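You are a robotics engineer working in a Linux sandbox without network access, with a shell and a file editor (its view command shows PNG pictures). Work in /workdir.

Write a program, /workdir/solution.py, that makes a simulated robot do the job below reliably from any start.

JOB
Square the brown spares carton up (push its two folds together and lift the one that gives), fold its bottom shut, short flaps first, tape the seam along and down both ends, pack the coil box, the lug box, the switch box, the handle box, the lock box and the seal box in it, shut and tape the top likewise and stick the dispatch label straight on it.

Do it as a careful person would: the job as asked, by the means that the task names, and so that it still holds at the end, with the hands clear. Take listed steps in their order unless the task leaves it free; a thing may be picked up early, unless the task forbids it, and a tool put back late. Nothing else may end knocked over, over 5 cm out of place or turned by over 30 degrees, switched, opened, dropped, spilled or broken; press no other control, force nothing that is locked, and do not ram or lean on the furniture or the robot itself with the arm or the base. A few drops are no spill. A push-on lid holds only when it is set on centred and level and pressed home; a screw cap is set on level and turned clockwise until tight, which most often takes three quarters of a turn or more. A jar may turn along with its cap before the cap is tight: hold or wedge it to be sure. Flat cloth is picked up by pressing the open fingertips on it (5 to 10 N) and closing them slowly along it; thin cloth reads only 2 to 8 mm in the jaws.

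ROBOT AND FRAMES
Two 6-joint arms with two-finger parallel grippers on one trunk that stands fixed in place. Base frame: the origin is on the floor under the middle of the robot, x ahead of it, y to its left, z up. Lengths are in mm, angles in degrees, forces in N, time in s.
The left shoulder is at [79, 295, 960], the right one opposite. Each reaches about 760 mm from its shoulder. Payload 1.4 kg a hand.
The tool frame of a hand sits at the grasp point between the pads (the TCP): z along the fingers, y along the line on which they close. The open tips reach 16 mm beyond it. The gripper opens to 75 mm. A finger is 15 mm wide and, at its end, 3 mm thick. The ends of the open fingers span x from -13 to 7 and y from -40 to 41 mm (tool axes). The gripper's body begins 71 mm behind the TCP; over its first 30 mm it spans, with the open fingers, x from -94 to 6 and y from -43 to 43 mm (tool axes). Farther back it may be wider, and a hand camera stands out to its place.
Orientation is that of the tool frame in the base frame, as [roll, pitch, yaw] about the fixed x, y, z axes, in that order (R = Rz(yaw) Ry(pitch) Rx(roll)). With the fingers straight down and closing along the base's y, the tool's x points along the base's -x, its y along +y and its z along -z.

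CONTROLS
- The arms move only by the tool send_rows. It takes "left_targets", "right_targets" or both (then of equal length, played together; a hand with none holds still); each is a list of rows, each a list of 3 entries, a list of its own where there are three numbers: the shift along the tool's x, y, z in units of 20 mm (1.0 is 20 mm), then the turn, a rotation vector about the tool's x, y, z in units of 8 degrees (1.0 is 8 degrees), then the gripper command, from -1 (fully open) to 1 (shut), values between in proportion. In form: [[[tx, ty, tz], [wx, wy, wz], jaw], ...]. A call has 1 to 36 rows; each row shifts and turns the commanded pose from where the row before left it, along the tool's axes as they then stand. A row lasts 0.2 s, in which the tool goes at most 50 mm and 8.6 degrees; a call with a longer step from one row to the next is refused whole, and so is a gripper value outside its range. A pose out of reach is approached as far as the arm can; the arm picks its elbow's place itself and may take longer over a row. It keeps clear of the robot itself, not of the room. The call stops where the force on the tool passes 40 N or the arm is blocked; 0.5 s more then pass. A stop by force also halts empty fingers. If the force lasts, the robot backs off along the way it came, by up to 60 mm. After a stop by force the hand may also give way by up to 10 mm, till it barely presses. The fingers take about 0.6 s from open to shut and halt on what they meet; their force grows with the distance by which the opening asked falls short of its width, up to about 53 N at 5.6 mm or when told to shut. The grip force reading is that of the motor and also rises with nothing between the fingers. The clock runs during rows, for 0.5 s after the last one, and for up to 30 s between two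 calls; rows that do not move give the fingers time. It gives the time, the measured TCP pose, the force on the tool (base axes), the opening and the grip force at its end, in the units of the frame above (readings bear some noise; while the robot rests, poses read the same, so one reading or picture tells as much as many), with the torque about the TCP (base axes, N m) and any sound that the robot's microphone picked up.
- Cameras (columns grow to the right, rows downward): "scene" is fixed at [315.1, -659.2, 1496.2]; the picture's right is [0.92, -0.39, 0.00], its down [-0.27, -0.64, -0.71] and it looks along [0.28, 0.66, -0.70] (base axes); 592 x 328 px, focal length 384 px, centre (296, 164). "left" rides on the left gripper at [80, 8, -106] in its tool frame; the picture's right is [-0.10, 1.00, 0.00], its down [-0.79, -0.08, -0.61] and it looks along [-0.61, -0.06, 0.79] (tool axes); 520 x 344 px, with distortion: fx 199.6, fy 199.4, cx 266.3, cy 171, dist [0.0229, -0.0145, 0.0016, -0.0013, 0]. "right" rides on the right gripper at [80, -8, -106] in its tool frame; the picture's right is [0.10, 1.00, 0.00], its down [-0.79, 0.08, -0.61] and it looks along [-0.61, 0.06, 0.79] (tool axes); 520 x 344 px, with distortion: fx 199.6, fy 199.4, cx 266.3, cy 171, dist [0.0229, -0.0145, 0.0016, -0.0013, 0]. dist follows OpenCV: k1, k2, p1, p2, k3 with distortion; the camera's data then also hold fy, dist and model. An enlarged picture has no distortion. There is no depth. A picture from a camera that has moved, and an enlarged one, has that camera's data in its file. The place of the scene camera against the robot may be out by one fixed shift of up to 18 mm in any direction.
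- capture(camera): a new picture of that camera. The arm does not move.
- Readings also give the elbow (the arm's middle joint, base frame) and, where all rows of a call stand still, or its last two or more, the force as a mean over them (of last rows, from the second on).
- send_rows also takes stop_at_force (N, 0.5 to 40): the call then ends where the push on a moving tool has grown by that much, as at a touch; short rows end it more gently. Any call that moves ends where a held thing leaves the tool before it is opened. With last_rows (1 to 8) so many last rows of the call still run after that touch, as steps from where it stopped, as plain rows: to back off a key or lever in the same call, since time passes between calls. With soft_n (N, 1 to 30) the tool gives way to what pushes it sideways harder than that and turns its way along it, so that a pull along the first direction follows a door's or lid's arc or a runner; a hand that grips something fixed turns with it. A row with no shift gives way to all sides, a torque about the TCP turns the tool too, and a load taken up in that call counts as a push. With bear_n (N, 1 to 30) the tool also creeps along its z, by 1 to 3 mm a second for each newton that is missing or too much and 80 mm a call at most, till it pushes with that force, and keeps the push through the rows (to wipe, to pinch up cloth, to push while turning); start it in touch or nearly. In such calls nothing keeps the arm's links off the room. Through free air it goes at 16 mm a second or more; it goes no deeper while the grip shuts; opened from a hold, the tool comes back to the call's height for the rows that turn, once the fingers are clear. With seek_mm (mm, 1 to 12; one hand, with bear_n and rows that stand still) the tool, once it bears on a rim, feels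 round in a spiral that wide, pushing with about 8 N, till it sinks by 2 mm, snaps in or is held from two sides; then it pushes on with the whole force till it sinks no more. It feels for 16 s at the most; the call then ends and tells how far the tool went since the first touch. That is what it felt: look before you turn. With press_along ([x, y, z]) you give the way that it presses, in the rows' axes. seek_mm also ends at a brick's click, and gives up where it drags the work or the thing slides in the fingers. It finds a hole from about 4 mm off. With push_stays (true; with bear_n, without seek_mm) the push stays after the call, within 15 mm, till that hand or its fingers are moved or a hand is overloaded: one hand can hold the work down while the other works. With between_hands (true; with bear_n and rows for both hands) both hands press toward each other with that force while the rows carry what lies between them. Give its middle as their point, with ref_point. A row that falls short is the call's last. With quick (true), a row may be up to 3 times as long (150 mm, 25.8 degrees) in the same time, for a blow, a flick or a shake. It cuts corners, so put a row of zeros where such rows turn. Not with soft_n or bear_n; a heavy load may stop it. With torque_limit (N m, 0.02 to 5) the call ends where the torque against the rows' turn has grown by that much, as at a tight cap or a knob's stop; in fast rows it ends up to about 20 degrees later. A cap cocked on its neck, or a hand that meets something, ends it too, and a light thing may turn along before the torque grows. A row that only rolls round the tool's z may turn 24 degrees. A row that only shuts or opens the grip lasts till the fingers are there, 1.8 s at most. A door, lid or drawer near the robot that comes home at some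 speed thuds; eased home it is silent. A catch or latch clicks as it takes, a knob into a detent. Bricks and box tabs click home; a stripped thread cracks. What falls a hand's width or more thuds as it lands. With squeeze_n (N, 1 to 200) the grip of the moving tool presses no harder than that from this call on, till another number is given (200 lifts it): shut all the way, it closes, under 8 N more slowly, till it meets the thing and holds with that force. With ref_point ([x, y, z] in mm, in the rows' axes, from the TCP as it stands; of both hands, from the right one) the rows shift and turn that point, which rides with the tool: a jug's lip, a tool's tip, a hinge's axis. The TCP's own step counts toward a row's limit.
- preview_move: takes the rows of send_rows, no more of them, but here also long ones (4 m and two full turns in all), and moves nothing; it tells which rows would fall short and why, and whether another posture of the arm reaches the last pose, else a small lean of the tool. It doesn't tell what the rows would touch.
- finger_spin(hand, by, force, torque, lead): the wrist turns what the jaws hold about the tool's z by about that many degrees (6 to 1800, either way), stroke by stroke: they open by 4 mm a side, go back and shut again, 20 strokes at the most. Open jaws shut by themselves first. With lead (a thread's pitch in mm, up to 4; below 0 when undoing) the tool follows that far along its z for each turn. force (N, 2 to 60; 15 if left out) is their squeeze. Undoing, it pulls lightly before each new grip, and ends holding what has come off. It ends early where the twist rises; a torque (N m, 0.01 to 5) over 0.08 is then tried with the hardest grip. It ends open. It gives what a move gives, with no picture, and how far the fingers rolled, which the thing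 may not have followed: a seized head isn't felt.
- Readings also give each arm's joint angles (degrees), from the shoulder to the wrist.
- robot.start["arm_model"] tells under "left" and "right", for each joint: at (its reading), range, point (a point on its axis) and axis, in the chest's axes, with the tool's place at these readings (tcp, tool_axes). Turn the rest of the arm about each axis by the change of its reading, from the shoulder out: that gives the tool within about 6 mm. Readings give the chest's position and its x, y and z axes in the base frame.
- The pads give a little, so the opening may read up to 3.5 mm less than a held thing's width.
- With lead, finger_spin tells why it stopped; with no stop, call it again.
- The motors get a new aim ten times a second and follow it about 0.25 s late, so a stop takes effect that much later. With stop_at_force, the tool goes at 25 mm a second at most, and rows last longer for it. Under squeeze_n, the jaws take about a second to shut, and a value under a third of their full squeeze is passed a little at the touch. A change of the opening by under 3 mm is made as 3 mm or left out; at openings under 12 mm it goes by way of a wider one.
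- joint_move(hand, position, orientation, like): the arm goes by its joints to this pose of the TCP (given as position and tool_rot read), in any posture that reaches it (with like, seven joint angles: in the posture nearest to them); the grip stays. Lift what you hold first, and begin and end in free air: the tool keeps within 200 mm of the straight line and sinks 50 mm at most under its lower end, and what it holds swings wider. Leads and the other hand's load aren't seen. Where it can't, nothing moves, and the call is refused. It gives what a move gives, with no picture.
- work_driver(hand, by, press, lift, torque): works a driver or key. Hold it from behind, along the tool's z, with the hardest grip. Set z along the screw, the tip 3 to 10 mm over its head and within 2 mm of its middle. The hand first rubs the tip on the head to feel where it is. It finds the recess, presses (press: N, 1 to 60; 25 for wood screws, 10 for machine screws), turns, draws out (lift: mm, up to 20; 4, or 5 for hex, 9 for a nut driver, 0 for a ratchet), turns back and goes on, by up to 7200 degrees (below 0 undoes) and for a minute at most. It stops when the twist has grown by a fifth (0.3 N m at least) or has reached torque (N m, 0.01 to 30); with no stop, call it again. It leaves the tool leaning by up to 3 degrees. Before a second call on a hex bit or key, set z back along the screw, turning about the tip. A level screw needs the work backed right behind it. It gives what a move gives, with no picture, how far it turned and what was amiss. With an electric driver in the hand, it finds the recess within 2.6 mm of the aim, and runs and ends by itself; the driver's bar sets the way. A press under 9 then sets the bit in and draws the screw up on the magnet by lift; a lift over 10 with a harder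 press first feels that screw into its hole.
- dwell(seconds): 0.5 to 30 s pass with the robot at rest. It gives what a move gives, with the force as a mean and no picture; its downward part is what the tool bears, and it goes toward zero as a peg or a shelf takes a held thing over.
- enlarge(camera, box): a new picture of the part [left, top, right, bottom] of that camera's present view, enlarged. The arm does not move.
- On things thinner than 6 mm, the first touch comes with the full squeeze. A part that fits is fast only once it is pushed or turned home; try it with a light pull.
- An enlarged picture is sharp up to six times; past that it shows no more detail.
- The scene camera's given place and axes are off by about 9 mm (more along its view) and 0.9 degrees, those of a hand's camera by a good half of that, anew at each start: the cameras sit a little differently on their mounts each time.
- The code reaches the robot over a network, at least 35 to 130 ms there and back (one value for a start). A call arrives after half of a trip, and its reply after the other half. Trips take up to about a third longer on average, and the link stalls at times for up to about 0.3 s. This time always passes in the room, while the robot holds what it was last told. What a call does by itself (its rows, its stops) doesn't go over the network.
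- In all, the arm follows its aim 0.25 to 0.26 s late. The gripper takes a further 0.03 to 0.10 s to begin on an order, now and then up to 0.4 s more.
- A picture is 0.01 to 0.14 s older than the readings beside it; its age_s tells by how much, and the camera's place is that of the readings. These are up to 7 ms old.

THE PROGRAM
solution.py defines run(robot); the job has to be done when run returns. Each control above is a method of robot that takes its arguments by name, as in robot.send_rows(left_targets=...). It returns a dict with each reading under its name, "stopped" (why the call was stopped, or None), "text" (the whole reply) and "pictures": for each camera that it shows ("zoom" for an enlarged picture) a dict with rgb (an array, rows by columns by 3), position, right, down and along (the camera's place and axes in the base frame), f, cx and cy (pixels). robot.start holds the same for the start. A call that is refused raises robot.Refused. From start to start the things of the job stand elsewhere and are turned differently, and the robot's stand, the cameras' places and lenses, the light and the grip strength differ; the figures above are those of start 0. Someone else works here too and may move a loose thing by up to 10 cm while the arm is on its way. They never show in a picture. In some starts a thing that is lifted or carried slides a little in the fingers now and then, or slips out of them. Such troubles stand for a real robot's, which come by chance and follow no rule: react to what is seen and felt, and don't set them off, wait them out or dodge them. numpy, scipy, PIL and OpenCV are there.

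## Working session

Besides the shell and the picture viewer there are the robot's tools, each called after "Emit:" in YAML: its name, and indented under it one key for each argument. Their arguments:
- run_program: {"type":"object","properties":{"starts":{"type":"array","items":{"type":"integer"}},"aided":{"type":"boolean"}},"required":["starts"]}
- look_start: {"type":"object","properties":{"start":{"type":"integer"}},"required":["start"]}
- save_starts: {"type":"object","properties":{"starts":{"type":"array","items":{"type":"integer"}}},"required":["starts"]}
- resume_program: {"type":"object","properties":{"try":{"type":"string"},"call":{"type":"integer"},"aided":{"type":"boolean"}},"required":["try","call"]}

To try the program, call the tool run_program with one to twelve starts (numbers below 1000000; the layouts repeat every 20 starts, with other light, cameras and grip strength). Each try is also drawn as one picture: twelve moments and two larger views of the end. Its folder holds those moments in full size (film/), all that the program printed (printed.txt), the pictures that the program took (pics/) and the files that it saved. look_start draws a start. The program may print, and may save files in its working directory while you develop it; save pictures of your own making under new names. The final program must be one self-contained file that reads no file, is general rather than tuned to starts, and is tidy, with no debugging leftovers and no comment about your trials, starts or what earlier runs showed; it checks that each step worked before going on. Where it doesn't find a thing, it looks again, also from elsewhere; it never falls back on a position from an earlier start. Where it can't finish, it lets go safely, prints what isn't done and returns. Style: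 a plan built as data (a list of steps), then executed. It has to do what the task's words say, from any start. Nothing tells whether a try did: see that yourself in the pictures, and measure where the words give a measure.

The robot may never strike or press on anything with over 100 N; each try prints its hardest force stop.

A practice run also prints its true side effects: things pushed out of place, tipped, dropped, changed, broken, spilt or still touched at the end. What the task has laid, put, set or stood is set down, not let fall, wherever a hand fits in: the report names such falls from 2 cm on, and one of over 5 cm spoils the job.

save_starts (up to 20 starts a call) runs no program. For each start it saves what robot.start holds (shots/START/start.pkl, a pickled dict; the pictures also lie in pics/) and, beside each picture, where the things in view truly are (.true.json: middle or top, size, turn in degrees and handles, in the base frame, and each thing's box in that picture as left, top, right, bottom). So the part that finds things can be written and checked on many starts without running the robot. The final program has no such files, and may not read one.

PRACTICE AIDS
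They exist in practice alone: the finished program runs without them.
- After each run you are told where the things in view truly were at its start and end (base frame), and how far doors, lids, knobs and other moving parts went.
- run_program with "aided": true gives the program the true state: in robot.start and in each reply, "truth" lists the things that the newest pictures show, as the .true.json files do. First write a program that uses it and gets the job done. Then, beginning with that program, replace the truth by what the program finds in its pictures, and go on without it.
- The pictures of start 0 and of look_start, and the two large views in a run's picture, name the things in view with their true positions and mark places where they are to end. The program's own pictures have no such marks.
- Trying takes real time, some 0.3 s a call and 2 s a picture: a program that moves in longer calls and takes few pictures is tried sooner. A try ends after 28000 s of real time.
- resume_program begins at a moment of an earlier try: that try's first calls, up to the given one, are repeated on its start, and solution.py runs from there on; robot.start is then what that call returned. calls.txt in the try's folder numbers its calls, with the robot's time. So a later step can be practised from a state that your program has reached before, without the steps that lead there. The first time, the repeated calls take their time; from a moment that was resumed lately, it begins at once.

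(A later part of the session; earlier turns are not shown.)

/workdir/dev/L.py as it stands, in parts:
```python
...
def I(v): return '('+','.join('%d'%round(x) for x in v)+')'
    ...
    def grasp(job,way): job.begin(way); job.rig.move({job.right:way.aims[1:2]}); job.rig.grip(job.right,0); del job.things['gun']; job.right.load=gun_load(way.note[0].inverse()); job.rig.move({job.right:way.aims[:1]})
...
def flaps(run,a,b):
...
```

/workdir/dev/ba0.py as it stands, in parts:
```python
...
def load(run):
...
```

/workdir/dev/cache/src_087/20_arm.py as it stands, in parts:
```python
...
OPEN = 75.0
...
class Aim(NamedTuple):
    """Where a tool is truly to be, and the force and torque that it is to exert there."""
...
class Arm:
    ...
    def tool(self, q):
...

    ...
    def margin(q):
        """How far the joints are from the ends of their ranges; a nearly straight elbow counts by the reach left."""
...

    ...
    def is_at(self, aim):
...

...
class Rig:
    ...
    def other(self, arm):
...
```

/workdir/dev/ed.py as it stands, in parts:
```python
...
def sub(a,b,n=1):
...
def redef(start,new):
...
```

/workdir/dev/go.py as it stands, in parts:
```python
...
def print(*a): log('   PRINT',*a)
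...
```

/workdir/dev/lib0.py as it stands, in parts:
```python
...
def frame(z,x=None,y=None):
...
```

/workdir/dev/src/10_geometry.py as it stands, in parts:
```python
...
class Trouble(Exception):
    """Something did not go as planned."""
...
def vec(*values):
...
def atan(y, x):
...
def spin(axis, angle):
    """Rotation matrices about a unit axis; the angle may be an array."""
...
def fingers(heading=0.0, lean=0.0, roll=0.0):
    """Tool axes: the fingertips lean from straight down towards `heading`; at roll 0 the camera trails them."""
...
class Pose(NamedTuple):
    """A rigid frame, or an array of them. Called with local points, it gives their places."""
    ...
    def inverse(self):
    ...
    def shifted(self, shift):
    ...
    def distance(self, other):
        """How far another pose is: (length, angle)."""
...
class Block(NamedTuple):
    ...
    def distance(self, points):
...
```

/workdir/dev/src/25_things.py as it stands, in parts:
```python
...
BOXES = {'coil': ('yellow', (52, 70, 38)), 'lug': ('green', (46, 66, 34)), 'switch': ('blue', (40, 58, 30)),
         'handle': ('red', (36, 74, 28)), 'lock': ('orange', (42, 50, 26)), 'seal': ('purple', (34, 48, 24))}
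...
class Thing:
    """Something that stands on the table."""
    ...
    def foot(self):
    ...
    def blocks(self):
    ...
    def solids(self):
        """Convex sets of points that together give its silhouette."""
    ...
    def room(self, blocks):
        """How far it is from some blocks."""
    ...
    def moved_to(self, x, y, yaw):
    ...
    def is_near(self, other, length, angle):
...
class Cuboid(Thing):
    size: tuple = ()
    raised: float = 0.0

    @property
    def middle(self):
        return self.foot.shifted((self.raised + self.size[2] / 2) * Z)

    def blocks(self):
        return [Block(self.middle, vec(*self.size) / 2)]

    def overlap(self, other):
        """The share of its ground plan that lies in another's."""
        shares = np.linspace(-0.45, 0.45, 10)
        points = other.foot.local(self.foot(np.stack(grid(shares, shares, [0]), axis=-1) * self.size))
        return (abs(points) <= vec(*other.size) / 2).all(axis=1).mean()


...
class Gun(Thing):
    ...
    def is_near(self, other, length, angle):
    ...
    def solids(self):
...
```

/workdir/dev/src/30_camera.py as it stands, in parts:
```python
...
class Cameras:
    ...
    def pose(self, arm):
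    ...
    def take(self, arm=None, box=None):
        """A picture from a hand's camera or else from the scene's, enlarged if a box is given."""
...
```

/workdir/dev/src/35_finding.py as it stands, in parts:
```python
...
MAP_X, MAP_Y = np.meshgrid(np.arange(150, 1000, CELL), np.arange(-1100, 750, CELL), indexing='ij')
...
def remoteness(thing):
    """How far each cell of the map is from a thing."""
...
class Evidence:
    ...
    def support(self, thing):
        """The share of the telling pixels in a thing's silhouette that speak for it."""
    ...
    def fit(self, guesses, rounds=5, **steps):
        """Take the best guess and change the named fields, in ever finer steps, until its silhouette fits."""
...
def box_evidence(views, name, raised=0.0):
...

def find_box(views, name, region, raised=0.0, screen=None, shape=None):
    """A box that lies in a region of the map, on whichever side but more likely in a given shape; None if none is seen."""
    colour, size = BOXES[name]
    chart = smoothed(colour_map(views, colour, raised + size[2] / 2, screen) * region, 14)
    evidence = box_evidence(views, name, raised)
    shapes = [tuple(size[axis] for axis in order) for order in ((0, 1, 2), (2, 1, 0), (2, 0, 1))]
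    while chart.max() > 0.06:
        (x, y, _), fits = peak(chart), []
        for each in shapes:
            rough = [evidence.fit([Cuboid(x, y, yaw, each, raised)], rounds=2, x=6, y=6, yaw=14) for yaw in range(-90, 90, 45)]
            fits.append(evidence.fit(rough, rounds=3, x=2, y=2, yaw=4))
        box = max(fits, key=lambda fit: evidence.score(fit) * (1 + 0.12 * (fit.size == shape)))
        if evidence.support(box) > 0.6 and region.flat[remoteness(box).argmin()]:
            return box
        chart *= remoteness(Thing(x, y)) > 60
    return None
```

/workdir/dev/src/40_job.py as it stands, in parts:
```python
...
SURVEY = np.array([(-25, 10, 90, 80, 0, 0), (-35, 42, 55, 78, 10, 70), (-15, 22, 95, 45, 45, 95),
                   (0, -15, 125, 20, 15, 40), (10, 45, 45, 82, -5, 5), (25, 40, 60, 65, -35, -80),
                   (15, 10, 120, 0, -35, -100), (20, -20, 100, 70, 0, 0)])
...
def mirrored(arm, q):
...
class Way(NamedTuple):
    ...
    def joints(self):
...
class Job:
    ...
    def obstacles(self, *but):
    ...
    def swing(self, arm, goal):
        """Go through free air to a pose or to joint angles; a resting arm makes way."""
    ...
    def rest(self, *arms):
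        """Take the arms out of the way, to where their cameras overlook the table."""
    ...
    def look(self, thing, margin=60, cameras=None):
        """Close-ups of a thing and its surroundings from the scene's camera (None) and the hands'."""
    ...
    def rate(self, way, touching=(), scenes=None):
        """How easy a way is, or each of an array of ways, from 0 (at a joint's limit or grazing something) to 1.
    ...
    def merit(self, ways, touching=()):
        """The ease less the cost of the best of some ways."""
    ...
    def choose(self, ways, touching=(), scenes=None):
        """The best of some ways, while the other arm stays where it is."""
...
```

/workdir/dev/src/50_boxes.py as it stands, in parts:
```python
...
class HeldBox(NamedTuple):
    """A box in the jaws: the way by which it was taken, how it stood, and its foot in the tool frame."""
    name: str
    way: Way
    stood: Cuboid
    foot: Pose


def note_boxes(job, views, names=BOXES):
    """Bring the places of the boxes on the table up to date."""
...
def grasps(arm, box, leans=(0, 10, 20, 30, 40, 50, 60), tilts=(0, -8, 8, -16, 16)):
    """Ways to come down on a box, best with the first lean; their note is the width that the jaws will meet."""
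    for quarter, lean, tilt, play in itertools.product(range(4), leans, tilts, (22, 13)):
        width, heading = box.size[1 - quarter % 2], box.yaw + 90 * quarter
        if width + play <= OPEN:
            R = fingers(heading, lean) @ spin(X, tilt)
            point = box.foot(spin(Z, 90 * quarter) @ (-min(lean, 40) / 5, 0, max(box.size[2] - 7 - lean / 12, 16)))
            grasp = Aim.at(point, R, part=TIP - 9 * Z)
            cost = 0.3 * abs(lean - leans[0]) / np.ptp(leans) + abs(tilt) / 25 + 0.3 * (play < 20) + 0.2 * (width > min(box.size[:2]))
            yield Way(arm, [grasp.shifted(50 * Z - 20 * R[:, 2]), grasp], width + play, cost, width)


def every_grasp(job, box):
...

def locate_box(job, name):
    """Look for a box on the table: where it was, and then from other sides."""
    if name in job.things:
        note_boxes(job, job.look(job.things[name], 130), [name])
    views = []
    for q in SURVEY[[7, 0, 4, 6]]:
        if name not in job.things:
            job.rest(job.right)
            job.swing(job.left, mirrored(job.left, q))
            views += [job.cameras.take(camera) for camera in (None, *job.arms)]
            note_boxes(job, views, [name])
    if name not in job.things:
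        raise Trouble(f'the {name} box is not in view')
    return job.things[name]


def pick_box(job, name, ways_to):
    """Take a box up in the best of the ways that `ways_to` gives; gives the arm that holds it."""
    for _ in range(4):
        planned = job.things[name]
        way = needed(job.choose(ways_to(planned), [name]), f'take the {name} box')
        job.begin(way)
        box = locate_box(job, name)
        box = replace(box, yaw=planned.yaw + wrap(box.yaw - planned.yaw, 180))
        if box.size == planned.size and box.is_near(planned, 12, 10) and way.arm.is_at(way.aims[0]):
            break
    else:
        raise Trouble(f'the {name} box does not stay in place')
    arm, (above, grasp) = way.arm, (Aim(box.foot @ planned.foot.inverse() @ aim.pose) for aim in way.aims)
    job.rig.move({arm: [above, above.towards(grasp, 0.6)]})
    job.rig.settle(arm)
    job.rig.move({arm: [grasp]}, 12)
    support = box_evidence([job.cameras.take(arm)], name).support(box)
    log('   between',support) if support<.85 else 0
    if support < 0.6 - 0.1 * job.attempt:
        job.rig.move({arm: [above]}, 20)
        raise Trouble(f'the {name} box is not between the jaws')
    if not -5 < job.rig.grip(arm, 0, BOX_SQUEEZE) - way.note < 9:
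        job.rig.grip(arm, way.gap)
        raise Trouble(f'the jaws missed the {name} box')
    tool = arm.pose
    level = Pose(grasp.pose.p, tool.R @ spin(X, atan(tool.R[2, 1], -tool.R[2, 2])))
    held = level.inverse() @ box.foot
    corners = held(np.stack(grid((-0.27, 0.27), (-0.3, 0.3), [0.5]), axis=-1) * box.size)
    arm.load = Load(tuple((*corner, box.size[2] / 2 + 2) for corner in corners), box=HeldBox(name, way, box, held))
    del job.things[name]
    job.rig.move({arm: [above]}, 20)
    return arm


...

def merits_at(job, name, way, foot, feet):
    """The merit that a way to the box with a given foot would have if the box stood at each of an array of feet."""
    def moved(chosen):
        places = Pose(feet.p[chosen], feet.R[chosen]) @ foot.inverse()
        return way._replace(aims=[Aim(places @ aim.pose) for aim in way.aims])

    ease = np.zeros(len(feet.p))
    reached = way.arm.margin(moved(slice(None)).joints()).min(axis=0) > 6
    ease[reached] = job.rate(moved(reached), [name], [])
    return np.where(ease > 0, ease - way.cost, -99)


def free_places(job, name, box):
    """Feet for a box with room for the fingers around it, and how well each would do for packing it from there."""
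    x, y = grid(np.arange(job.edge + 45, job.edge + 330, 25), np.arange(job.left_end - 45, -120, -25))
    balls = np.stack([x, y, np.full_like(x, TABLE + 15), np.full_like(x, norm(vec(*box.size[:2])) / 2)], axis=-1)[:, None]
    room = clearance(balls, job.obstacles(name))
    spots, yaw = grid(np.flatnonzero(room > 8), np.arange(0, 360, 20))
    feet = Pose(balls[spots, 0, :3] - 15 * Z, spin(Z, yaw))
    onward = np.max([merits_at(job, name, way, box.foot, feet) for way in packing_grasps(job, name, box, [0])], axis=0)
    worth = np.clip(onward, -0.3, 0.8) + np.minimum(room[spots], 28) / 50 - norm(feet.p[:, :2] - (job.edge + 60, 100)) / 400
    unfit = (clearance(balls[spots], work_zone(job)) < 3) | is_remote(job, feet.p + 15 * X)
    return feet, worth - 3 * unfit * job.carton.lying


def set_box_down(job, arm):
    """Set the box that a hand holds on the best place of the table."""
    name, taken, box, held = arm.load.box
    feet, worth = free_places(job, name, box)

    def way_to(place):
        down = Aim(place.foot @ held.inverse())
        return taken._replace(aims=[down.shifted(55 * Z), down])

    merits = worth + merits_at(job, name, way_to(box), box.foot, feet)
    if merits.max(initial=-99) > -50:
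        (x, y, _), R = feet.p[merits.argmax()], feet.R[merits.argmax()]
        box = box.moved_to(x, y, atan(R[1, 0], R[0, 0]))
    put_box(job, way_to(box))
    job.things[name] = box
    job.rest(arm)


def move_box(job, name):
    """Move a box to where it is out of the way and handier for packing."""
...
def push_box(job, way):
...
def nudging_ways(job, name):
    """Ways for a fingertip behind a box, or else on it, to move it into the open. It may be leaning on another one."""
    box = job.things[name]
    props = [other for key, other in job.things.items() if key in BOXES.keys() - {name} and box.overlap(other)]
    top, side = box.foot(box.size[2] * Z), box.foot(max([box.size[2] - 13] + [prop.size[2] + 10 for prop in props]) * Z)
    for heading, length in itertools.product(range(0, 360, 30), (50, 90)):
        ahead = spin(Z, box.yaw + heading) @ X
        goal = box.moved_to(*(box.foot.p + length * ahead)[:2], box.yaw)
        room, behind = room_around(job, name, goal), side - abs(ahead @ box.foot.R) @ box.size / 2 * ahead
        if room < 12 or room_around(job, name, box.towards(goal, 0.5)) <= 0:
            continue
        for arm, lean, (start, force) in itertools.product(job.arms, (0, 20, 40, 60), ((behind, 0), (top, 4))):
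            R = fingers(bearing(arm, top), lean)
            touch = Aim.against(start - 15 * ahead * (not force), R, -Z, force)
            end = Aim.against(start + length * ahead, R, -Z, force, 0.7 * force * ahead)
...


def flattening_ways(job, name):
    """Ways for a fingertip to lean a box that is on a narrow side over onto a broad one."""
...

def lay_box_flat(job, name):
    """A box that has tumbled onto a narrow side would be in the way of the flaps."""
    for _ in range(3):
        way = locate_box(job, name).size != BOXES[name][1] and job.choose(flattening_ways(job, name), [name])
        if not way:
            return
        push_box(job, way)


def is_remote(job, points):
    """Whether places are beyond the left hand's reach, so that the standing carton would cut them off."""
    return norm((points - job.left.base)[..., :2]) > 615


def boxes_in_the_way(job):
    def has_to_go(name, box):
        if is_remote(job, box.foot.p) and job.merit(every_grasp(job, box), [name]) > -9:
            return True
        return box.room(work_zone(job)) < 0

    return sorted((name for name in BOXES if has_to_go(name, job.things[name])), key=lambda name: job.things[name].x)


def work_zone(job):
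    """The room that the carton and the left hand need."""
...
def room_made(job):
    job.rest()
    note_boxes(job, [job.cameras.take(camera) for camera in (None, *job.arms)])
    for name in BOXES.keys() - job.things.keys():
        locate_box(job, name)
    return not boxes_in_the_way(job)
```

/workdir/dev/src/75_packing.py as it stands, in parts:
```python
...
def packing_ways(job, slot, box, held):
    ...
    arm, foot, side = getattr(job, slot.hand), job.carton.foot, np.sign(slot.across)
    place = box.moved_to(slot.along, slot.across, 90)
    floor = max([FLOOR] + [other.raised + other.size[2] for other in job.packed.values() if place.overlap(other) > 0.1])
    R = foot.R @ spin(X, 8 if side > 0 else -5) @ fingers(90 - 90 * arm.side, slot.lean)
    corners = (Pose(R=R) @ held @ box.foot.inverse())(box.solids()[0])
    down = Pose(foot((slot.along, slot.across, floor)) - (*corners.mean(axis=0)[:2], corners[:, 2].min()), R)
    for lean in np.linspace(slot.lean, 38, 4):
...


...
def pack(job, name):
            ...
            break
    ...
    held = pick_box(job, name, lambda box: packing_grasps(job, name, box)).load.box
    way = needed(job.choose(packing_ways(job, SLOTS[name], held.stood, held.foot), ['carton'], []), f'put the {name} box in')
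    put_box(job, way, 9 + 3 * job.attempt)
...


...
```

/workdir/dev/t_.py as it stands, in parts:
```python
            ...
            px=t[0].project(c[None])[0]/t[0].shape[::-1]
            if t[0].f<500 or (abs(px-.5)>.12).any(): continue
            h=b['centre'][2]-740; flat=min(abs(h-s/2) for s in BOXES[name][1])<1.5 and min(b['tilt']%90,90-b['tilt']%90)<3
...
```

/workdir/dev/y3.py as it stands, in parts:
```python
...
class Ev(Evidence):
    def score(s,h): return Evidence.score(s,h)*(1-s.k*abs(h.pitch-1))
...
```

```bash
cd /workdir/dev; sed -i 's/t\[0\].f<500/t[0].focal[0]<500/' t_.py; time python3 t_.py; ls -la cache/boxsets.pkl
cp -r src cache/src_100
cat > y_.py <<'E'
from ed import *
sub('''    size: tuple = ()
    raised: float = 0.0

    @property
    def middle(self):
        return self.foot.shifted((self.raised + self.size[2] / 2) * Z)
''','''    size: tuple = ()
    raised: float = 0.0    # the height of its lowest corner
    pitch: float = 0.0
    roll: float = 0.0

    @property
    def middle(self):
        R = spin(Y, self.pitch) @ spin(X, self.roll)
        return self.foot @ Pose((abs(self.raised) + abs(R[2]) @ self.size / 2) * Z, R)
''')
E
python3 y_.py; grep -n "def spin" -A10 src/10_geometry.py
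cat > x_.py <<'E'
exec(open('L.py').read())
A=pickle.load(open('cache/boxsets.pkl','rb')); part=int(sys.argv[1])
for run,t,name,b,c,flat,carton in A[part::2]:
    t0=time.time(); region=(np.hypot(MAP_X-c[0],MAP_Y-c[1])<130)
    box=find_box(t,name,region,screen=carton.hull); t1=time.time()
    if not box: print(run,t[0].n,name,flat,'NONE'); continue
    ev=box_evidence(t,name); size=BOXES[name][1]
    G=[Cuboid(box.x,box.y,yaw,size,20) for yaw in range(-90,90,45)]+[box]
    fits=[ev.fit([g],rounds=2,x=6,y=6,yaw=14,raised=10,pitch=14,roll=14) for g in G]
    f=ev.fit(fits,rounds=2,x=2,y=2,yaw=4,raised=3,pitch=5,roll=5)
    tilt=np.degrees(np.arccos(abs(f.middle.R[2]).max()))
    print(run[-4:],t[0].n,name,'flat' if flat else 'PROP',I([b['centre'][2]-740,b['tilt']]),'| flat',I(box.middle.p-c),box.size[2],'%.2f'%ev.support(box),'| free',I(f.middle.p-c),I([abs(f.raised),tilt]),'%.2f gain %.2f'%(ev.support(f),ev.score(f)/ev.score(box)),'%.1f %.1f'%(t1-t0,time.time()-t1),flush=True)
E
export OMP_NUM_THREADS=1; (timeout 500 python3 x_.py 0 > o1 &  timeout 500 python3 x_.py 1 > o2; wait); cat o1 o2 | grep PROP | sort | cut -c1-130 | head -60; cat o1 o2 | grep -v PROP | sort -k15 -n -r | head -20; cat o1 o2 | wc -l
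```

```text
100_start102 65 20
100_start104 54 24
100_start106 79 36
100_start107 55 31
098_start94 33 12
100_start101 49 8
100_start105 64 50
100_start109 61 37
100_start111 57 42
260 45
-rw-r--r-- 1 agent agent 1641091072 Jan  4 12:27 cache/boxsets.pkl
60:def spin(axis, angle):
61-    """Rotation matrices about a unit axis; the angle may be an array."""
62-    angle = np.asarray(angle, float)[..., None, None]
63-    return cos(angle) * np.eye(3) + sin(angle) * np.cross(np.eye(3), axis) + (1 - cos(angle)) * np.outer(axis, axis)
64-
65-
66-def from_rotvec(v):
67-    return Rotation.from_rotvec(v, degrees=True).as_matrix()
68-
69-
70-def to_rotvec(R):
rt94 679 lug PROP (33,31) | flat (0,-2,-16) 34 0.97 | free (-3,-3,0) (0,31) 0.99 gain 1.09 0.2 0.1
t102 533 coil PROP (33,22) | flat (-3,1,2) 70 0.95 | free (-4,3,7) (20,2) 0.97 gain 1.11 0.3 0.1
t102 563 coil PROP (33,22) | flat (0,2,2) 70 0.97 | free (1,2,1) (3,22) 0.99 gain 1.15 0.3 0.1
t102 569 coil PROP (33,22) | flat (-1,2,2) 70 0.97 | free (0,1,5) (14,9) 0.99 gain 1.16 0.2 0.1
t102 575 coil PROP (33,22) | flat (-1,1,2) 70 0.98 | free (-1,0,7) (16,9) 0.99 gain 1.14 0.3 0.1
t102 582 coil PROP (33,22) | flat (-1,0,2) 70 0.98 | free (0,0,6) (17,7) 0.99 gain 1.16 0.2 0.1
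t102 680 coil PROP (33,26) | flat (3,1,-7) 52 0.98 | free (-2,1,4) (15,5) 0.95 gain 1.06 0.3 0.1
t102 687 coil PROP (33,26) | flat (-1,0,2) 70 0.97 | free (1,1,0) (2,24) 0.99 gain 1.15 0.3 0.1
t102 694 coil PROP (33,26) | flat (3,5,-7) 52 0.98 | free (1,1,4) (18,0) 0.97 gain 1.14 0.3 0.1
t102 706 coil PROP (33,26) | flat (2,5,-7) 52 0.98 | free (2,2,4) (17,2) 0.98 gain 1.14 0.2 0.1
t104 560 coil PROP (38,29) | flat (-3,-1,-12) 52 0.94 | free (-1,-2,-1) (1,27) 0.99 gain 1.14 0.2 0.1
t104 565 coil PROP (38,29) | flat (1,2,-19) 38 0.95 | free (-1,0,-1) (0,28) 1.00 gain 1.15 0.2 0.1
t104 569 coil PROP (38,29) | flat (-2,3,-12) 52 0.95 | free (-1,1,-1) (0,28) 0.99 gain 1.16 0.2 0.1
t104 604 coil PROP (38,29) | flat (-2,2,-12) 52 0.95 | free (0,0,-1) (0,28) 0.99 gain 1.16 0.2 0.1
t104 709 coil PROP (38,29) | flat (-2,-1,-12) 52 0.94 | free (-2,-2,0) (0,29) 1.00 gain 1.15 0.2 0.1
t104 714 coil PROP (38,29) | flat (0,1,-19) 38 0.95 | free (-1,0,-2) (0,26) 0.99 gain 1.16 0.2 0.1
t104 719 coil PROP (38,29) | flat (-4,3,-12) 52 0.95 | free (-1,1,-2) (0,26) 0.99 gain 1.16 0.2 0.1
t106 1004 lug PROP (43,0) | flat (5,4,-10) 66 0.95 | free (1,1,-1) (25,0) 1.00 gain 1.26 0.2 0.1
t106 1099 lug PROP (43,0) | flat (5,4,-10) 66 0.95 | free (0,-1,0) (23,5) 1.00 gain 1.34 0.2 0.1
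t106 749 coil PROP (44,2) | flat (4,1,-9) 70 0.99 | free (1,2,1) (24,2) 0.99 gain 1.20 0.2 0.1
t106 754 coil PROP (44,2) | flat (1,2,-9) 70 0.98 | free (2,5,-2) (20,7) 0.99 gain 1.24 0.2 0.1
t106 810 coil PROP (30,34) | flat (4,2,-11) 38 0.96 | free (0,2,0) (0,35) 1.00 gain 1.11 0.3 0.1
t106 816 coil PROP (30,34) | flat (3,2,-11) 38 0.96 | free (0,2,0) (0,35) 1.00 gain 1.15 0.3 0.1
t106 930 lug PROP (43,0) | flat (3,3,-10) 66 0.94 | free (0,2,0) (23,9) 1.00 gain 1.26 0.2 0.1
t106 935 lug PROP (43,0) | flat (4,3,-10) 66 0.96 | free (0,-1,0) (26,0) 1.00 gain 1.26 0.2 0.1
t106 941 lug PROP (43,0) | flat (6,4,-10) 66 0.95 | free (1,0,0) (25,2) 1.00 gain 1.30 0.2 0.1
t106 946 lug PROP (43,0) | flat (4,3,-10) 66 0.96 | free (1,1,-1) (25,0) 1.00 gain 1.25 0.2 0.1
t106 984 lug PROP (43,0) | flat (5,3,-10) 66 0.95 | free (1,1,-2) (24,2) 1.00 gain 1.28 0.2 0.1
t107 602 lug PROP (57,0) | flat (13,6,-24) 66 0.99 | free (1,1,-1) (30,16) 0.99 gain 1.46 0.3 0.1
t107 610 lug PROP (57,0) | flat (12,6,-24) 66 0.96 | free (1,0,2) (42,0) 1.00 gain 1.63 0.3 0.1
t107 636 lug PROP (37,56) | flat (4,0,-4) 66 0.97 | free (2,-1,3) (0,35) 0.98 gain 1.13 0.2 0.1
t107 642 lug PROP (37,56) | flat (5,1,-4) 66 0.96 | free (2,0,3) (0,28) 0.97 gain 1.18 0.2 0.1
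t107 646 lug PROP (37,56) | flat (3,1,-4) 66 0.96 | free (3,0,3) (0,28) 0.97 gain 1.18 0.2 0.1
t107 705 lug PROP (37,56) | flat (5,2,-4) 66 0.95 | free (2,-1,0) (0,35) 1.00 gain 1.19 0.2 0.1
t107 741 lug PROP (37,56) | flat (5,1,-4) 66 0.91 | free (2,-1,0) (0,35) 1.00 gain 1.24 0.2 0.1
t111 955 lock PROP (37,0) | flat (24,-4,-24) 26 0.98 | free (12,-3,-9) (12,7) 0.99 gain 1.09 0.2 0.1
t111 960 lock PROP (37,0) | flat (0,0,-12) 50 0.92 | free (3,0,-1) (20,5) 0.97 gain 1.28 0.2 0.1
t111 83 lug flat (17,0) | flat (2,-1,0) 34 1.00 | free (2,-1,0) (0,0) 1.00 gain 1.00 0.2 0.1
t111 718 switch flat (15,0) | flat (2,1,0) 30 0.99 | free (1,1,2) (0,7) 1.00 gain 1.02 0.2 0.1
t111 625 lug flat (17,0) | flat (2,0,0) 34 1.00 | free (1,0,2) (2,0) 1.00 gain 1.00 0.2 0.1
t111 598 lug flat (17,0) | flat (1,3,0) 34 1.00 | free (0,3,5) (0,9) 1.00 gain 1.03 0.3 0.1
t111 592 lug flat (17,0) | flat (2,0,0) 34 1.00 | free (1,0,2) (2,0) 1.00 gain 1.00 0.2 0.1
t111 576 lug flat (17,0) | flat (2,0,0) 34 1.00 | free (2,0,2) (2,0) 1.00 gain 1.00 0.2 0.1
t111 568 switch flat (15,0) | flat (3,2,0) 30 1.00 | free (3,2,1) (0,2) 1.00 gain 1.01 0.2 0.1
t111 529 coil flat (19,180) | flat (2,-2,0) 38 1.00 | free (2,-2,0) (0,0) 1.00 gain 1.00 0.2 0.1
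t111 511 lug flat (17,0) | flat (2,-3,0) 34 1.00 | free (2,-3,0) (0,0) 1.00 gain 1.00 0.3 0.1
t111 511 coil flat (19,180) | flat (1,-3,0) 38 1.00 | free (0,0,5) (5,0) 1.00 gain 1.02 0.2 0.1
t111 506 coil flat (19,180) | flat (2,1,0) 38 1.00 | free (1,2,3) (2,2) 1.00 gain 1.02 0.2 0.1
t111 478 lug flat (17,0) | flat (3,2,0) 34 1.00 | free (3,2,1) (0,3) 1.00 gain 1.01 0.3 0.1
t111 478 coil flat (19,0) | flat (3,0,0) 38 1.00 | free (3,0,0) (0,0) 1.00 gain 1.00 0.2 0.1
t111 471 lug flat (17,0) | flat (3,1,0) 34 1.00 | free (3,1,0) (0,0) 1.00 gain 1.00 0.2 0.1
t111 471 coil flat (19,0) | flat (4,-1,0) 38 1.00 | free (4,-1,0) (0,0) 1.00 gain 1.00 0.2 0.1
t111 452 coil flat (19,0) | flat (3,2,0) 38 1.00 | free (3,2,0) (0,0) 1.00 gain 1.00 0.2 0.1
t109 740 lug flat (17,0) | flat (-1,1,0) 34 1.00 | free (-1,1,0) (0,0) 1.00 gain 1.00 0.2 0.1
t109 709 lug flat (17,0) | flat (-1,0,0) 34 1.00 | free (-2,1,2) (2,0) 1.00 gain 1.00 0.2 0.1
t109 702 lug flat (17,0) | flat (-2,-1,0) 34 1.00 | free (-2,-1,2) (2,0) 1.00 gain 1.00 0.2 0.1
t109 614 coil flat (19,0) | flat (-1,2,0) 38 1.00 | free (-2,2,4) (2,3) 1.00 gain 1.02 0.2 0.1
260
real	0m20.526s
user	0m16.571s
sys	0m3.851s
```

```bash
cd /workdir/dev; cat o1 o2 | grep -v PROP | grep -v NONE| sort -k17 -n -r | head -16; cat o1 o2 | grep NONE; sed -n 1,140p src/20_arm.py | grep -n "class Aim" -A45
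```

```text
t111 62 handle flat (14,0) | flat (-3,-1,0) 28 0.93 | free (-3,-1,8) (8,0) 0.98 gain 1.12 0.2 0.1
t105 874 lock flat (13,0) | flat (50,-88,8) 42 0.98 | free (43,-54,25) (10,44) 0.99 gain 1.11 0.2 0.1
t105 924 lock flat (13,0) | flat (4,-1,0) 26 0.99 | free (7,3,10) (10,0) 0.99 gain 1.09 0.2 0.1
t109 40 seal flat (12,0) | flat (-1,0,0) 24 0.97 | free (-4,-1,6) (0,17) 0.99 gain 1.06 0.2 0.1
t111 83 handle flat (18,90) | flat (1,-2,0) 36 0.96 | free (0,-2,2) (0,5) 0.97 gain 1.05 0.2 0.1
t111 83 switch flat (15,0) | flat (0,-1,0) 30 0.98 | free (1,0,4) (4,2) 0.99 gain 1.04 0.2 0.1
t111 42 switch flat (15,0) | flat (1,1,0) 30 0.97 | free (0,-1,8) (3,12) 0.98 gain 1.04 0.2 0.1
t111 843 handle flat (14,0) | flat (3,-1,0) 28 0.99 | free (3,1,4) (0,7) 0.99 gain 1.03 0.2 0.1
t111 838 handle flat (14,0) | flat (0,-3,0) 28 0.99 | free (0,0,6) (0,9) 0.99 gain 1.03 0.3 0.1
t111 700 switch flat (15,0) | flat (0,-2,0) 30 0.98 | free (0,-2,3) (0,5) 0.99 gain 1.03 0.2 0.1
t111 598 lug flat (17,0) | flat (1,3,0) 34 1.00 | free (0,3,5) (0,9) 1.00 gain 1.03 0.3 0.1
t109 582 coil flat (19,0) | flat (-1,3,0) 38 1.00 | free (-3,4,6) (6,0) 1.00 gain 1.03 0.2 0.1
t105 62 seal flat (12,0) | flat (0,1,0) 24 0.96 | free (0,1,2) (0,7) 0.97 gain 1.03 0.2 0.1
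t105 1049 seal flat (12,0) | flat (4,0,0) 24 0.96 | free (3,0,2) (0,3) 0.96 gain 1.03 0.2 0.1
t111 986 lock flat (13,0) | flat (4,2,0) 26 0.97 | free (3,1,2) (2,0) 0.99 gain 1.02 0.2 0.1
t111 832 handle flat (14,0) | flat (3,-1,0) 28 1.00 | free (-3,5,10) (10,0) 0.99 gain 1.02 0.2 0.1
100_start106 935 lock True NONE
100_start106 946 lock True NONE
100_start101 987 lug False NONE
100_start101 987 handle False NONE
100_start105 888 handle False NONE
100_start109 1096 handle False NONE
100_start111 941 handle False NONE
100_start101 987 switch False NONE
100_start105 971 handle False NONE
100_start109 101 switch True NONE
100_start111 1035 handle False NONE
33:class Aim(NamedTuple):
34-    """Where a tool is truly to be, and the force and torque that it is to exert there."""
35-    pose: Pose
36-    force: np.ndarray = ZERO
37-    torque: np.ndarray = ZERO
38-
39-    @staticmethod
40-    def at(point, R, force=ZERO, part=TIP):
41-        """The aim that brings a part of the tool, by default its tip, to a point and pushes with it."""
42-        lever = R @ part
43-        return Aim(Pose(point - lever, R), force, np.cross(lever, force) / 1000)
44-
45-    @staticmethod
46-    def against(point, R, direction, force=0.0, drag=ZERO):
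47-        """The aim that touches a point with the edge of the tip that leads in a direction, and pushes that way."""
48-        return Aim.at(point, R, force * direction + drag, TIP + vec(9, 3, 0) * np.clip(direction @ R / 0.15, -1, 1))
49-
50-    def relaxed(self):
51-        return Aim(self.pose)
52-
53-    def shifted(self, shift):
54-        return self._replace(pose=self.pose.shifted(shift))
55-
56-    def towards(self, other, share):
57-        return Aim(self.pose.towards(other.pose, share), self.force + (other.force - self.force) * share,
58-                   self.torque + (other.torque - self.torque) * share)
59-
60-
61-class Load(NamedTuple):
62-    """What a hand carries: balls that cover it, its weight and its centre of mass, in the tool frame."""
63-    balls: tuple = ()
64-    weight: float = 0.0
65-    centre: np.ndarray = ZERO
66-    box: object = None
67-
68-
69-class Arm:
70-    """Kinematics and state of one arm. Joint angles are the links' true ones unless they are called `motor`."""
71-
72-    def __init__(self, name):
73-        self.name = name
74-        self.side = 1 if name == 'left' else -1
75-        self.base = vec(60, 300 * self.side, 960)
76-        self.offset = np.zeros(6)    # true less motor angles, found by the calibration
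77-        self.flex = FLEX
78-        self.shift = ZERO            # true less given place of the base
```

```bash
cd /workdir/dev; cat > y_.py <<'E'
from ed import *
sub('''    raised: float = 0.0    # the height of its lowest corner
    pitch: float = 0.0
    roll: float = 0.0

    @property
    def middle(self):
        R = spin(Y, self.pitch) @ spin(X, self.roll)
        return self.foot @ Pose((abs(self.raised) + abs(R[2]) @ self.size / 2) * Z, R)
''','''    raised: float = 0.0    # the height of its lowest corner
    pitch: float = 0.0     # how it leans about the base's y and x
    roll: float = 0.0

    @property
    def middle(self):
        R = spin(Y, self.pitch) @ spin(X, self.roll) @ self.foot.R
        return Pose(self.foot.p + (abs(self.raised) + abs(R[2]) @ self.size / 2) * Z, R)

    @property
    def underside(self):
        return self.middle @ Pose(-self.size[2] / 2 * Z)

    @property
    def slant(self):
        return np.hypot(self.pitch, self.roll)

    @property
    def is_propped(self):
        return abs(self.raised) > 16 or self.slant > 15
''')
sub('''def find_box(views, name, region''','''def box_shapes(name):
    """The sizes of a box as it lies on its broad, its narrow and its end side."""
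    return [tuple(BOXES[name][1][axis] for axis in order) for order in ((0, 1, 2), (2, 1, 0), (2, 0, 1))]


def find_box(views, name, region''')
sub('''    shapes = [tuple(size[axis] for axis in order) for order in ((0, 1, 2), (2, 1, 0), (2, 0, 1))]
''','')
sub("for each in shapes:\n            rough","for each in box_shapes(name):\n            rough")
sub('''        chart *= remoteness(Thing(x, y)) > 60
    return None
''','''        chart *= remoteness(Thing(x, y)) > 60
    return None


def find_attitude(views, name, box, others):
    """A box as it lies on other blocks or leans against them, where that fits the pictures clearly better."""
    evidence = box_evidence(views, name)
    attitudes = (26, 0, 0), (0, 28, 0), (0, -28, 0), (0, 0, 28), (0, 0, -28)
    fits = [evidence.fit([Cuboid(box.x, box.y, yaw, shape, *attitude) for yaw in range(start, start + 90, 15)],
                         rounds=4, x=6, y=6, yaw=10, raised=8, pitch=12, roll=12)
            for shape in box_shapes(name) for attitude in attitudes for start in (-90, 0)]
    best = max([box] + [fit for fit in fits if fit.slant < 50], key=evidence.score)
    gain = evidence.score(best) / evidence.score(box)
    return best if best.is_propped and gain > (1.07 if best.room(others) < 10 else 1.18) else box
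''')
E
python3 y_.py
cat > x_.py <<'E'
exec(open('L.py').read())
A=pickle.load(open('cache/boxsets.pkl','rb')); part=int(sys.argv[1])
for run,t,name,b,c,flat,carton in A[part::2]:
    t0=time.time(); region=(np.hypot(MAP_X-c[0],MAP_Y-c[1])<130)
    box=find_box(t,name,region,screen=carton.hull); t1=time.time()
    if not box: continue
    ev=box_evidence(t,name); f=find_attitude(t,name,box,box.blocks())
    if f is not box or not flat: print(run[-4:],t[0].n,name,'flat' if flat else 'PROP',I([b['centre'][2]-740,b['tilt']]),'| free',I(f.middle.p-c),I([f.size[2],abs(f.raised),f.slant,f.pitch,f.roll,f.yaw%180]),'gain %.2f'%(ev.score(f)/ev.score(box)),'%.1f'%(time.time()-t1),flush=True)
E
export OMP_NUM_THREADS=1; (timeout 560 python3 x_.py 0 > o1 &  timeout 560 python3 x_.py 1 > o2; wait); cat o1 o2 | sort | cut -c1-130 | head -60
```

```text
rt94 679 lug PROP (33,31) | free (-1,-2,-1) (34,0,30,14,-27,155) gain 1.10 1.2
t102 533 coil PROP (33,22) | free (-1,1,1) (38,0,23,-20,10,139) gain 1.17 1.3
t102 563 coil PROP (33,22) | free (0,-1,4) (38,5,18,-18,2,140) gain 1.17 1.3
t102 569 coil PROP (33,22) | free (-1,-1,2) (38,1,25,-21,13,139) gain 1.19 1.3
t102 575 coil PROP (33,22) | free (0,0,2) (38,2,20,-19,6,140) gain 1.16 1.3
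t102 582 coil PROP (33,22) | free (-1,-1,2) (38,1,24,-20,12,139) gain 1.19 1.2
t102 680 coil PROP (33,26) | free (0,1,0) (38,0,27,-20,19,132) gain 1.15 1.2
t102 687 coil PROP (33,26) | free (-1,0,2) (38,5,19,-14,14,134) gain 1.15 1.3
t102 694 coil PROP (33,26) | free (0,1,0) (38,0,26,-18,19,132) gain 1.19 1.2
t102 706 coil PROP (33,26) | free (0,1,0) (38,0,28,-20,20,132) gain 1.19 1.2
t104 560 coil PROP (38,29) | free (-1,-1,-1) (38,0,28,24,-15,74) gain 1.14 1.2
t104 565 coil PROP (38,29) | free (0,1,-1) (38,0,28,24,-14,74) gain 1.15 1.4
t104 569 coil PROP (38,29) | free (-1,0,-1) (38,0,28,24,-14,74) gain 1.16 1.1
t104 604 coil PROP (38,29) | free (-1,0,-1) (38,0,28,24,-14,74) gain 1.17 1.1
t104 709 coil PROP (38,29) | free (-2,-1,-1) (38,0,28,24,-14,75) gain 1.15 1.2
t104 714 coil PROP (38,29) | free (-1,0,-1) (38,0,28,24,-15,74) gain 1.16 1.2
t104 719 coil PROP (38,29) | free (-1,0,-2) (38,0,27,23,-15,72) gain 1.16 1.2
t106 1004 lug PROP (43,0) | free (1,1,-1) (34,25,0,0,0,128) gain 1.26 1.3
t106 1099 lug PROP (43,0) | free (1,-1,0) (34,26,0,0,0,128) gain 1.35 1.2
t106 749 coil PROP (44,2) | free (1,2,0) (38,24,2,-2,-1,124) gain 1.20 1.2
t106 754 coil PROP (44,2) | free (0,3,0) (38,25,0,0,0,125) gain 1.24 1.2
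t106 810 coil PROP (30,34) | free (0,2,0) (38,0,33,-3,-33,95) gain 1.11 1.3
t106 816 coil PROP (30,34) | free (0,2,0) (38,0,33,-3,-33,95) gain 1.15 1.5
t106 930 lug PROP (43,0) | free (0,1,0) (34,24,3,-3,-1,126) gain 1.27 1.1
t106 935 lug PROP (43,0) | free (1,0,-1) (34,22,5,1,4,128) gain 1.27 1.3
t106 941 lug PROP (43,0) | free (1,0,0) (34,26,0,0,0,128) gain 1.31 1.2
t106 946 lug PROP (43,0) | free (1,2,-2) (34,20,6,0,6,129) gain 1.25 1.3
t106 984 lug PROP (43,0) | free (2,3,-1) (34,25,0,0,0,129) gain 1.28 1.3
t107 602 lug PROP (57,0) | free (2,1,0) (34,38,5,3,4,122) gain 1.50 1.4
t107 610 lug PROP (57,0) | free (2,0,1) (34,40,2,0,2,121) gain 1.63 1.5
t107 636 lug PROP (37,56) | free (1,1,0) (66,0,34,32,-12,19) gain 1.20 1.3
t107 642 lug PROP (37,56) | free (1,-1,1) (66,1,34,32,-12,19) gain 1.25 1.2
t107 646 lug PROP (37,56) | free (2,-1,1) (66,0,34,32,-12,22) gain 1.27 1.2
t107 705 lug PROP (37,56) | free (1,-2,0) (66,0,34,32,-12,20) gain 1.20 1.3
t107 741 lug PROP (37,56) | free (2,-2,1) (66,0,34,32,-10,20) gain 1.25 1.3
t111 955 lock PROP (37,0) | free (24,-4,-24) (26,0,0,0,0,109) gain 1.00 1.2
t111 960 lock PROP (37,0) | free (3,0,-1) (26,21,3,2,-3,105) gain 1.28 1.1
```

```bash
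cd /workdir/dev; cat > y_.py <<'E'
from ed import *
sub('''        width, heading = box.size[1 - quarter % 2], box.yaw + 90 * quarter
        if width + play <= OPEN:
            R = fingers(heading, lean) @ spin(X, tilt)
            point = box.foot(spin(Z, 90 * quarter) @ (-min(lean, 40) / 5, 0, max(box.size[2] - 7 - lean / 12, 16)))
''','''        width, frame = box.size[1 - quarter % 2], box.underside @ Pose(R=spin(Z, 90 * quarter))
        if width + play <= OPEN:
            R = frame.R @ fingers(0, lean) @ spin(X, tilt)
            point = frame((-min(lean, 40) / 5, 0, max(box.size[2] - 7 - lean / 12, 16)))
''')
sub("grasp.shifted(50 * Z - 20 * R[:, 2])","grasp.shifted(50 * frame.R[:, 2] - 20 * R[:, 2])")
redef("def locate_box(",'''def locate_box(job, name):
    """Look for a box on the table: where it was, and then from other sides."""
    if name in job.things:
        look_at_box(job, name)
    views = []
    for q in SURVEY[[7, 0, 4, 6]]:
        if name not in job.things:
            job.rest(job.right)
            job.swing(job.left, mirrored(job.left, q))
            views += [job.cameras.take(camera) for camera in (None, *job.arms)]
            note_boxes(job, views, [name])
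    if name not in job.things:
        raise Trouble(f'the {name} box is not in view')
    return job.things[name]
''')
sub('''def locate_box(job, name):''','''def look_at_box(job, name):
    """Take a close look at a box. One that has fallen may lie on its neighbours and may have shifted them."""
    views = job.look(job.things[name], 130)
    note_boxes(job, views, [name])
    if name in job.things:
        box = job.things[name] = find_attitude(views, name, job.things[name], job.obstacles(name))
        if box.is_propped or job.attempt:
            neighbours = {key: other for key, other in job.things.items()
                          if key in BOXES and key != name and other.is_near(box, 90, 360) and not other.is_propped}
            note_boxes(job, views, neighbours)
            job.things = {**neighbours, **job.things}


def locate_box(job, name):''')
sub('''        if box.size == planned.size and box.is_near(planned, 12, 10) and way.arm.is_at(way.aims[0]):
''','''        unmoved = (box.underside.distance(planned.underside) < (12, 10)).all()
        if unmoved and box.size == planned.size and way.arm.is_at(way.aims[0]):
''')
sub("Aim(box.foot @ planned.foot.inverse() @ aim.pose)","Aim(box.underside @ planned.underside.inverse() @ aim.pose)")
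sub('''    tool = arm.pose
    level = Pose(grasp.pose.p, tool.R @ spin(X, atan(tool.R[2, 1], -tool.R[2, 2])))
    held = level.inverse() @ box.foot
''','''    up = box.underside.R[:, 2] @ arm.pose.R
    held = Pose(grasp.pose.p, arm.pose.R @ spin(X, atan(up[1], -up[2]))).inverse() @ box.underside
''')
sub('''how it stood, and its foot in the tool frame."""
    name: str
    way: Way
    stood: Cuboid
    foot: Pose''','''how it stood, and its underside in the tool frame."""
    name: str
    way: Way
    stood: Cuboid
    underside: Pose''')
redef("def merits_at(",'''def merits_at(job, name, way, box, feet):
    """The merit that a way to a box would have if the box stood at each of an array of feet."""
    def moved(chosen):
        places = Pose(feet.p[chosen], feet.R[chosen]) @ box.underside.inverse()
        return way._replace(aims=[Aim(places @ aim.pose) for aim in way.aims])

    ease = np.zeros(len(feet.p))
    reached = way.arm.margin(moved(slice(None)).joints()).min(axis=0) > 6
    ease[reached] = job.rate(moved(reached), [name], [])
    return np.where(ease > 0, ease - way.cost, -99)
''')
sub("box.foot, feet)","box, feet)",3)
sub("Aim(place.foot @ held.inverse())\n        return taken","Aim(place.underside @ held.inverse())\n        return taken")
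sub("box = box.moved_to(x, y, atan(R[1, 0], R[0, 0]))","box = Cuboid(x, y, atan(R[1, 0], R[0, 0]), box.size)")
sub('''to move it into the open. It may be leaning on another one."""
    box = job.things[name]
    props = [other for key, other in job.things.items() if key in BOXES.keys() - {name} and box.overlap(other)]
    top, side = box.foot(box.size[2] * Z), box.foot(max([box.size[2] - 13] + [prop.size[2] + 10 for prop in props]) * Z)
''','''to move it into the open."""
    box = job.things[name]
    top = box.underside(box.size[2] * Z)
    side = vec(box.x, box.y, top[2] - (5 if box.slant > 15 else 13))
''')
sub("side - abs(ahead @ box.foot.R) @ box.size / 2 * ahead","side - abs(ahead @ box.middle.R) @ box.size / 2 * ahead")
redef("def lay_box_flat(",'''def lay_box_flat(job, name):
    """A box that has tumbled onto a narrow side would be in the way of the flaps."""
    for _ in range(4):
        box = locate_box(job, name)
        if box.is_propped:
            move_box(job, name)
            continue
        way = box.size != BOXES[name][1] and job.choose(flattening_ways(job, name), [name])
        if not way:
            return
        push_box(job, way)
''')
redef("def boxes_in_the_way(",'''def boxes_in_the_way(job):
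    """The boxes that have to be moved: first those that lie on others, then the nearest ones."""
    def has_to_go(name, box):
        if (box.is_propped or is_remote(job, box.foot.p)) and job.merit(every_grasp(job, box), [name]) > -9:
            return True
        return box.room(work_zone(job)) < 0

    boxes = {name: box for name, box in job.things.items() if name in BOXES and has_to_go(name, box)}
    return sorted(boxes, key=lambda name: (not boxes[name].is_propped, boxes[name].x))
''')
sub('''    for name in BOXES.keys() - job.things.keys():
        locate_box(job, name)
    return not''','''    for name in sorted(BOXES, key=lambda name: name not in job.things):
        locate_box(job, name)
    return not''')
sub("place = box.moved_to(slot.along, slot.across, 90)","place = Cuboid(slot.along, slot.across, 90, box.size)")
sub("held @ box.foot.inverse())(box.solids()[0])","held @ box.underside.inverse())(box.solids()[0])")
sub("held.stood, held.foot)","held.stood, held.underside)")
E
python3 y_.py; grep -n "\.foot" src/50_boxes.py src/75_packing.py | cut -c1-170; grep -n "CHECKPOINT" /workdir/runs/100_start10[2467]/log.txt /workdir/runs/098_start94/log.txt | awk -F'[: ]' '{a[$1]=$4} END{for(k in a) print k,a[k]}'; cat why.py | cut -c1-250
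```

```text
src/50_boxes.py:208:        goal = box.moved_to(*(box.foot.p + length * ahead)[:2], box.yaw)
src/50_boxes.py:217:            yield Way(arm, aims, cost=force / 5 + lean / 150 - min(room, 50) / 50 + norm(goal.foot.p - arm.base) / 200)
src/50_boxes.py:225:        edge = box.foot @ Pose(R=spin(Z, turn)) @ Pose(thickness / 2 * X)
src/50_boxes.py:231:            R = fingers(bearing(arm, box.foot.p), lean)
src/50_boxes.py:256:        if (box.is_propped or is_remote(job, box.foot.p)) and job.merit(every_grasp(job, box), [name]) > -9:
src/75_packing.py:23:    arm, foot, side = getattr(job, slot.hand), job.carton.foot, np.sign(slot.across)
src/75_packing.py:60:    aims = {(height, lean, toe): Aim.at(carton.foot((90, -15, height)), carton.foot.R @ fingers(180 + toe, lean),
src/75_packing.py:68:    cells = carton.foot.local(np.stack([MAP_X, MAP_Y, np.full_like(MAP_X, TABLE)], axis=-1))
src/75_packing.py:74:            job.packed[name] = box.moved_to(*carton.foot.local(box.foot.p)[:2], box.yaw - carton.yaw)
/workdir/runs/100_start104/log.txt 525
/workdir/runs/098_start94/log.txt 675
/workdir/runs/100_start102/log.txt 532
/workdir/runs/100_start107/log.txt 535
/workdir/runs/100_start106/log.txt 892
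def why(j,w,touching=(),scenes=None):
    a=w.arm; q=w.joints(); B=a.balls(q,w.gap); b=a.balls(q,w.gap,Load())[:,FINGER_ENDS:]; m=np.minimum(q-JOINT_LOW,JOINT_HIGH-q); o=j.rig.other(a)
    near=min([(clearance(B,t.blocks()).min(),n) for n,t in j.things.items() if n not in touching]+[(99,'')])
    own=[clearance(x,s) for x,s in zip(b,scenes)] if scenes is not None else clearance(b,[k for n in touching for k in j.things[n].blocks()]) if touching else []
    return f'{a.name[0]} {w.note if type(w.note) is tuple and not isinstance(w.note[0],Pose) else ""} cost{w.cost:.2f} margin{I(m.min(1))} q{m.min(0).argmin()+1} {near[1]}={near[0]:.0f} table={clearance(b,[j.table]).min():.0f} own{I(own)} sep={separa
def _why(f):
    def g(j,ways,touching=(),scenes=None,**k):
        ways=list(ways); r=f(j,ways,touching,scenes,**k)
        if r is None and touching and ways:
            for a in j.arms:
                ws=[w for w in ways if w.arm is a]
                if ws: log('   NO WAY',why(j,max(ws,key=lambda w:j.rate(w,touching,scenes)),touching,scenes))
        elif r is not None and WHY:
            for w in ([r] if isinstance(r,Way) else r): log('   way',why(j,w,touching,scenes))
        return r
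    return g
WHY=0
Job.choose=_why(Job.choose); Job.choose_pair=_why(Job.choose_pair)
```

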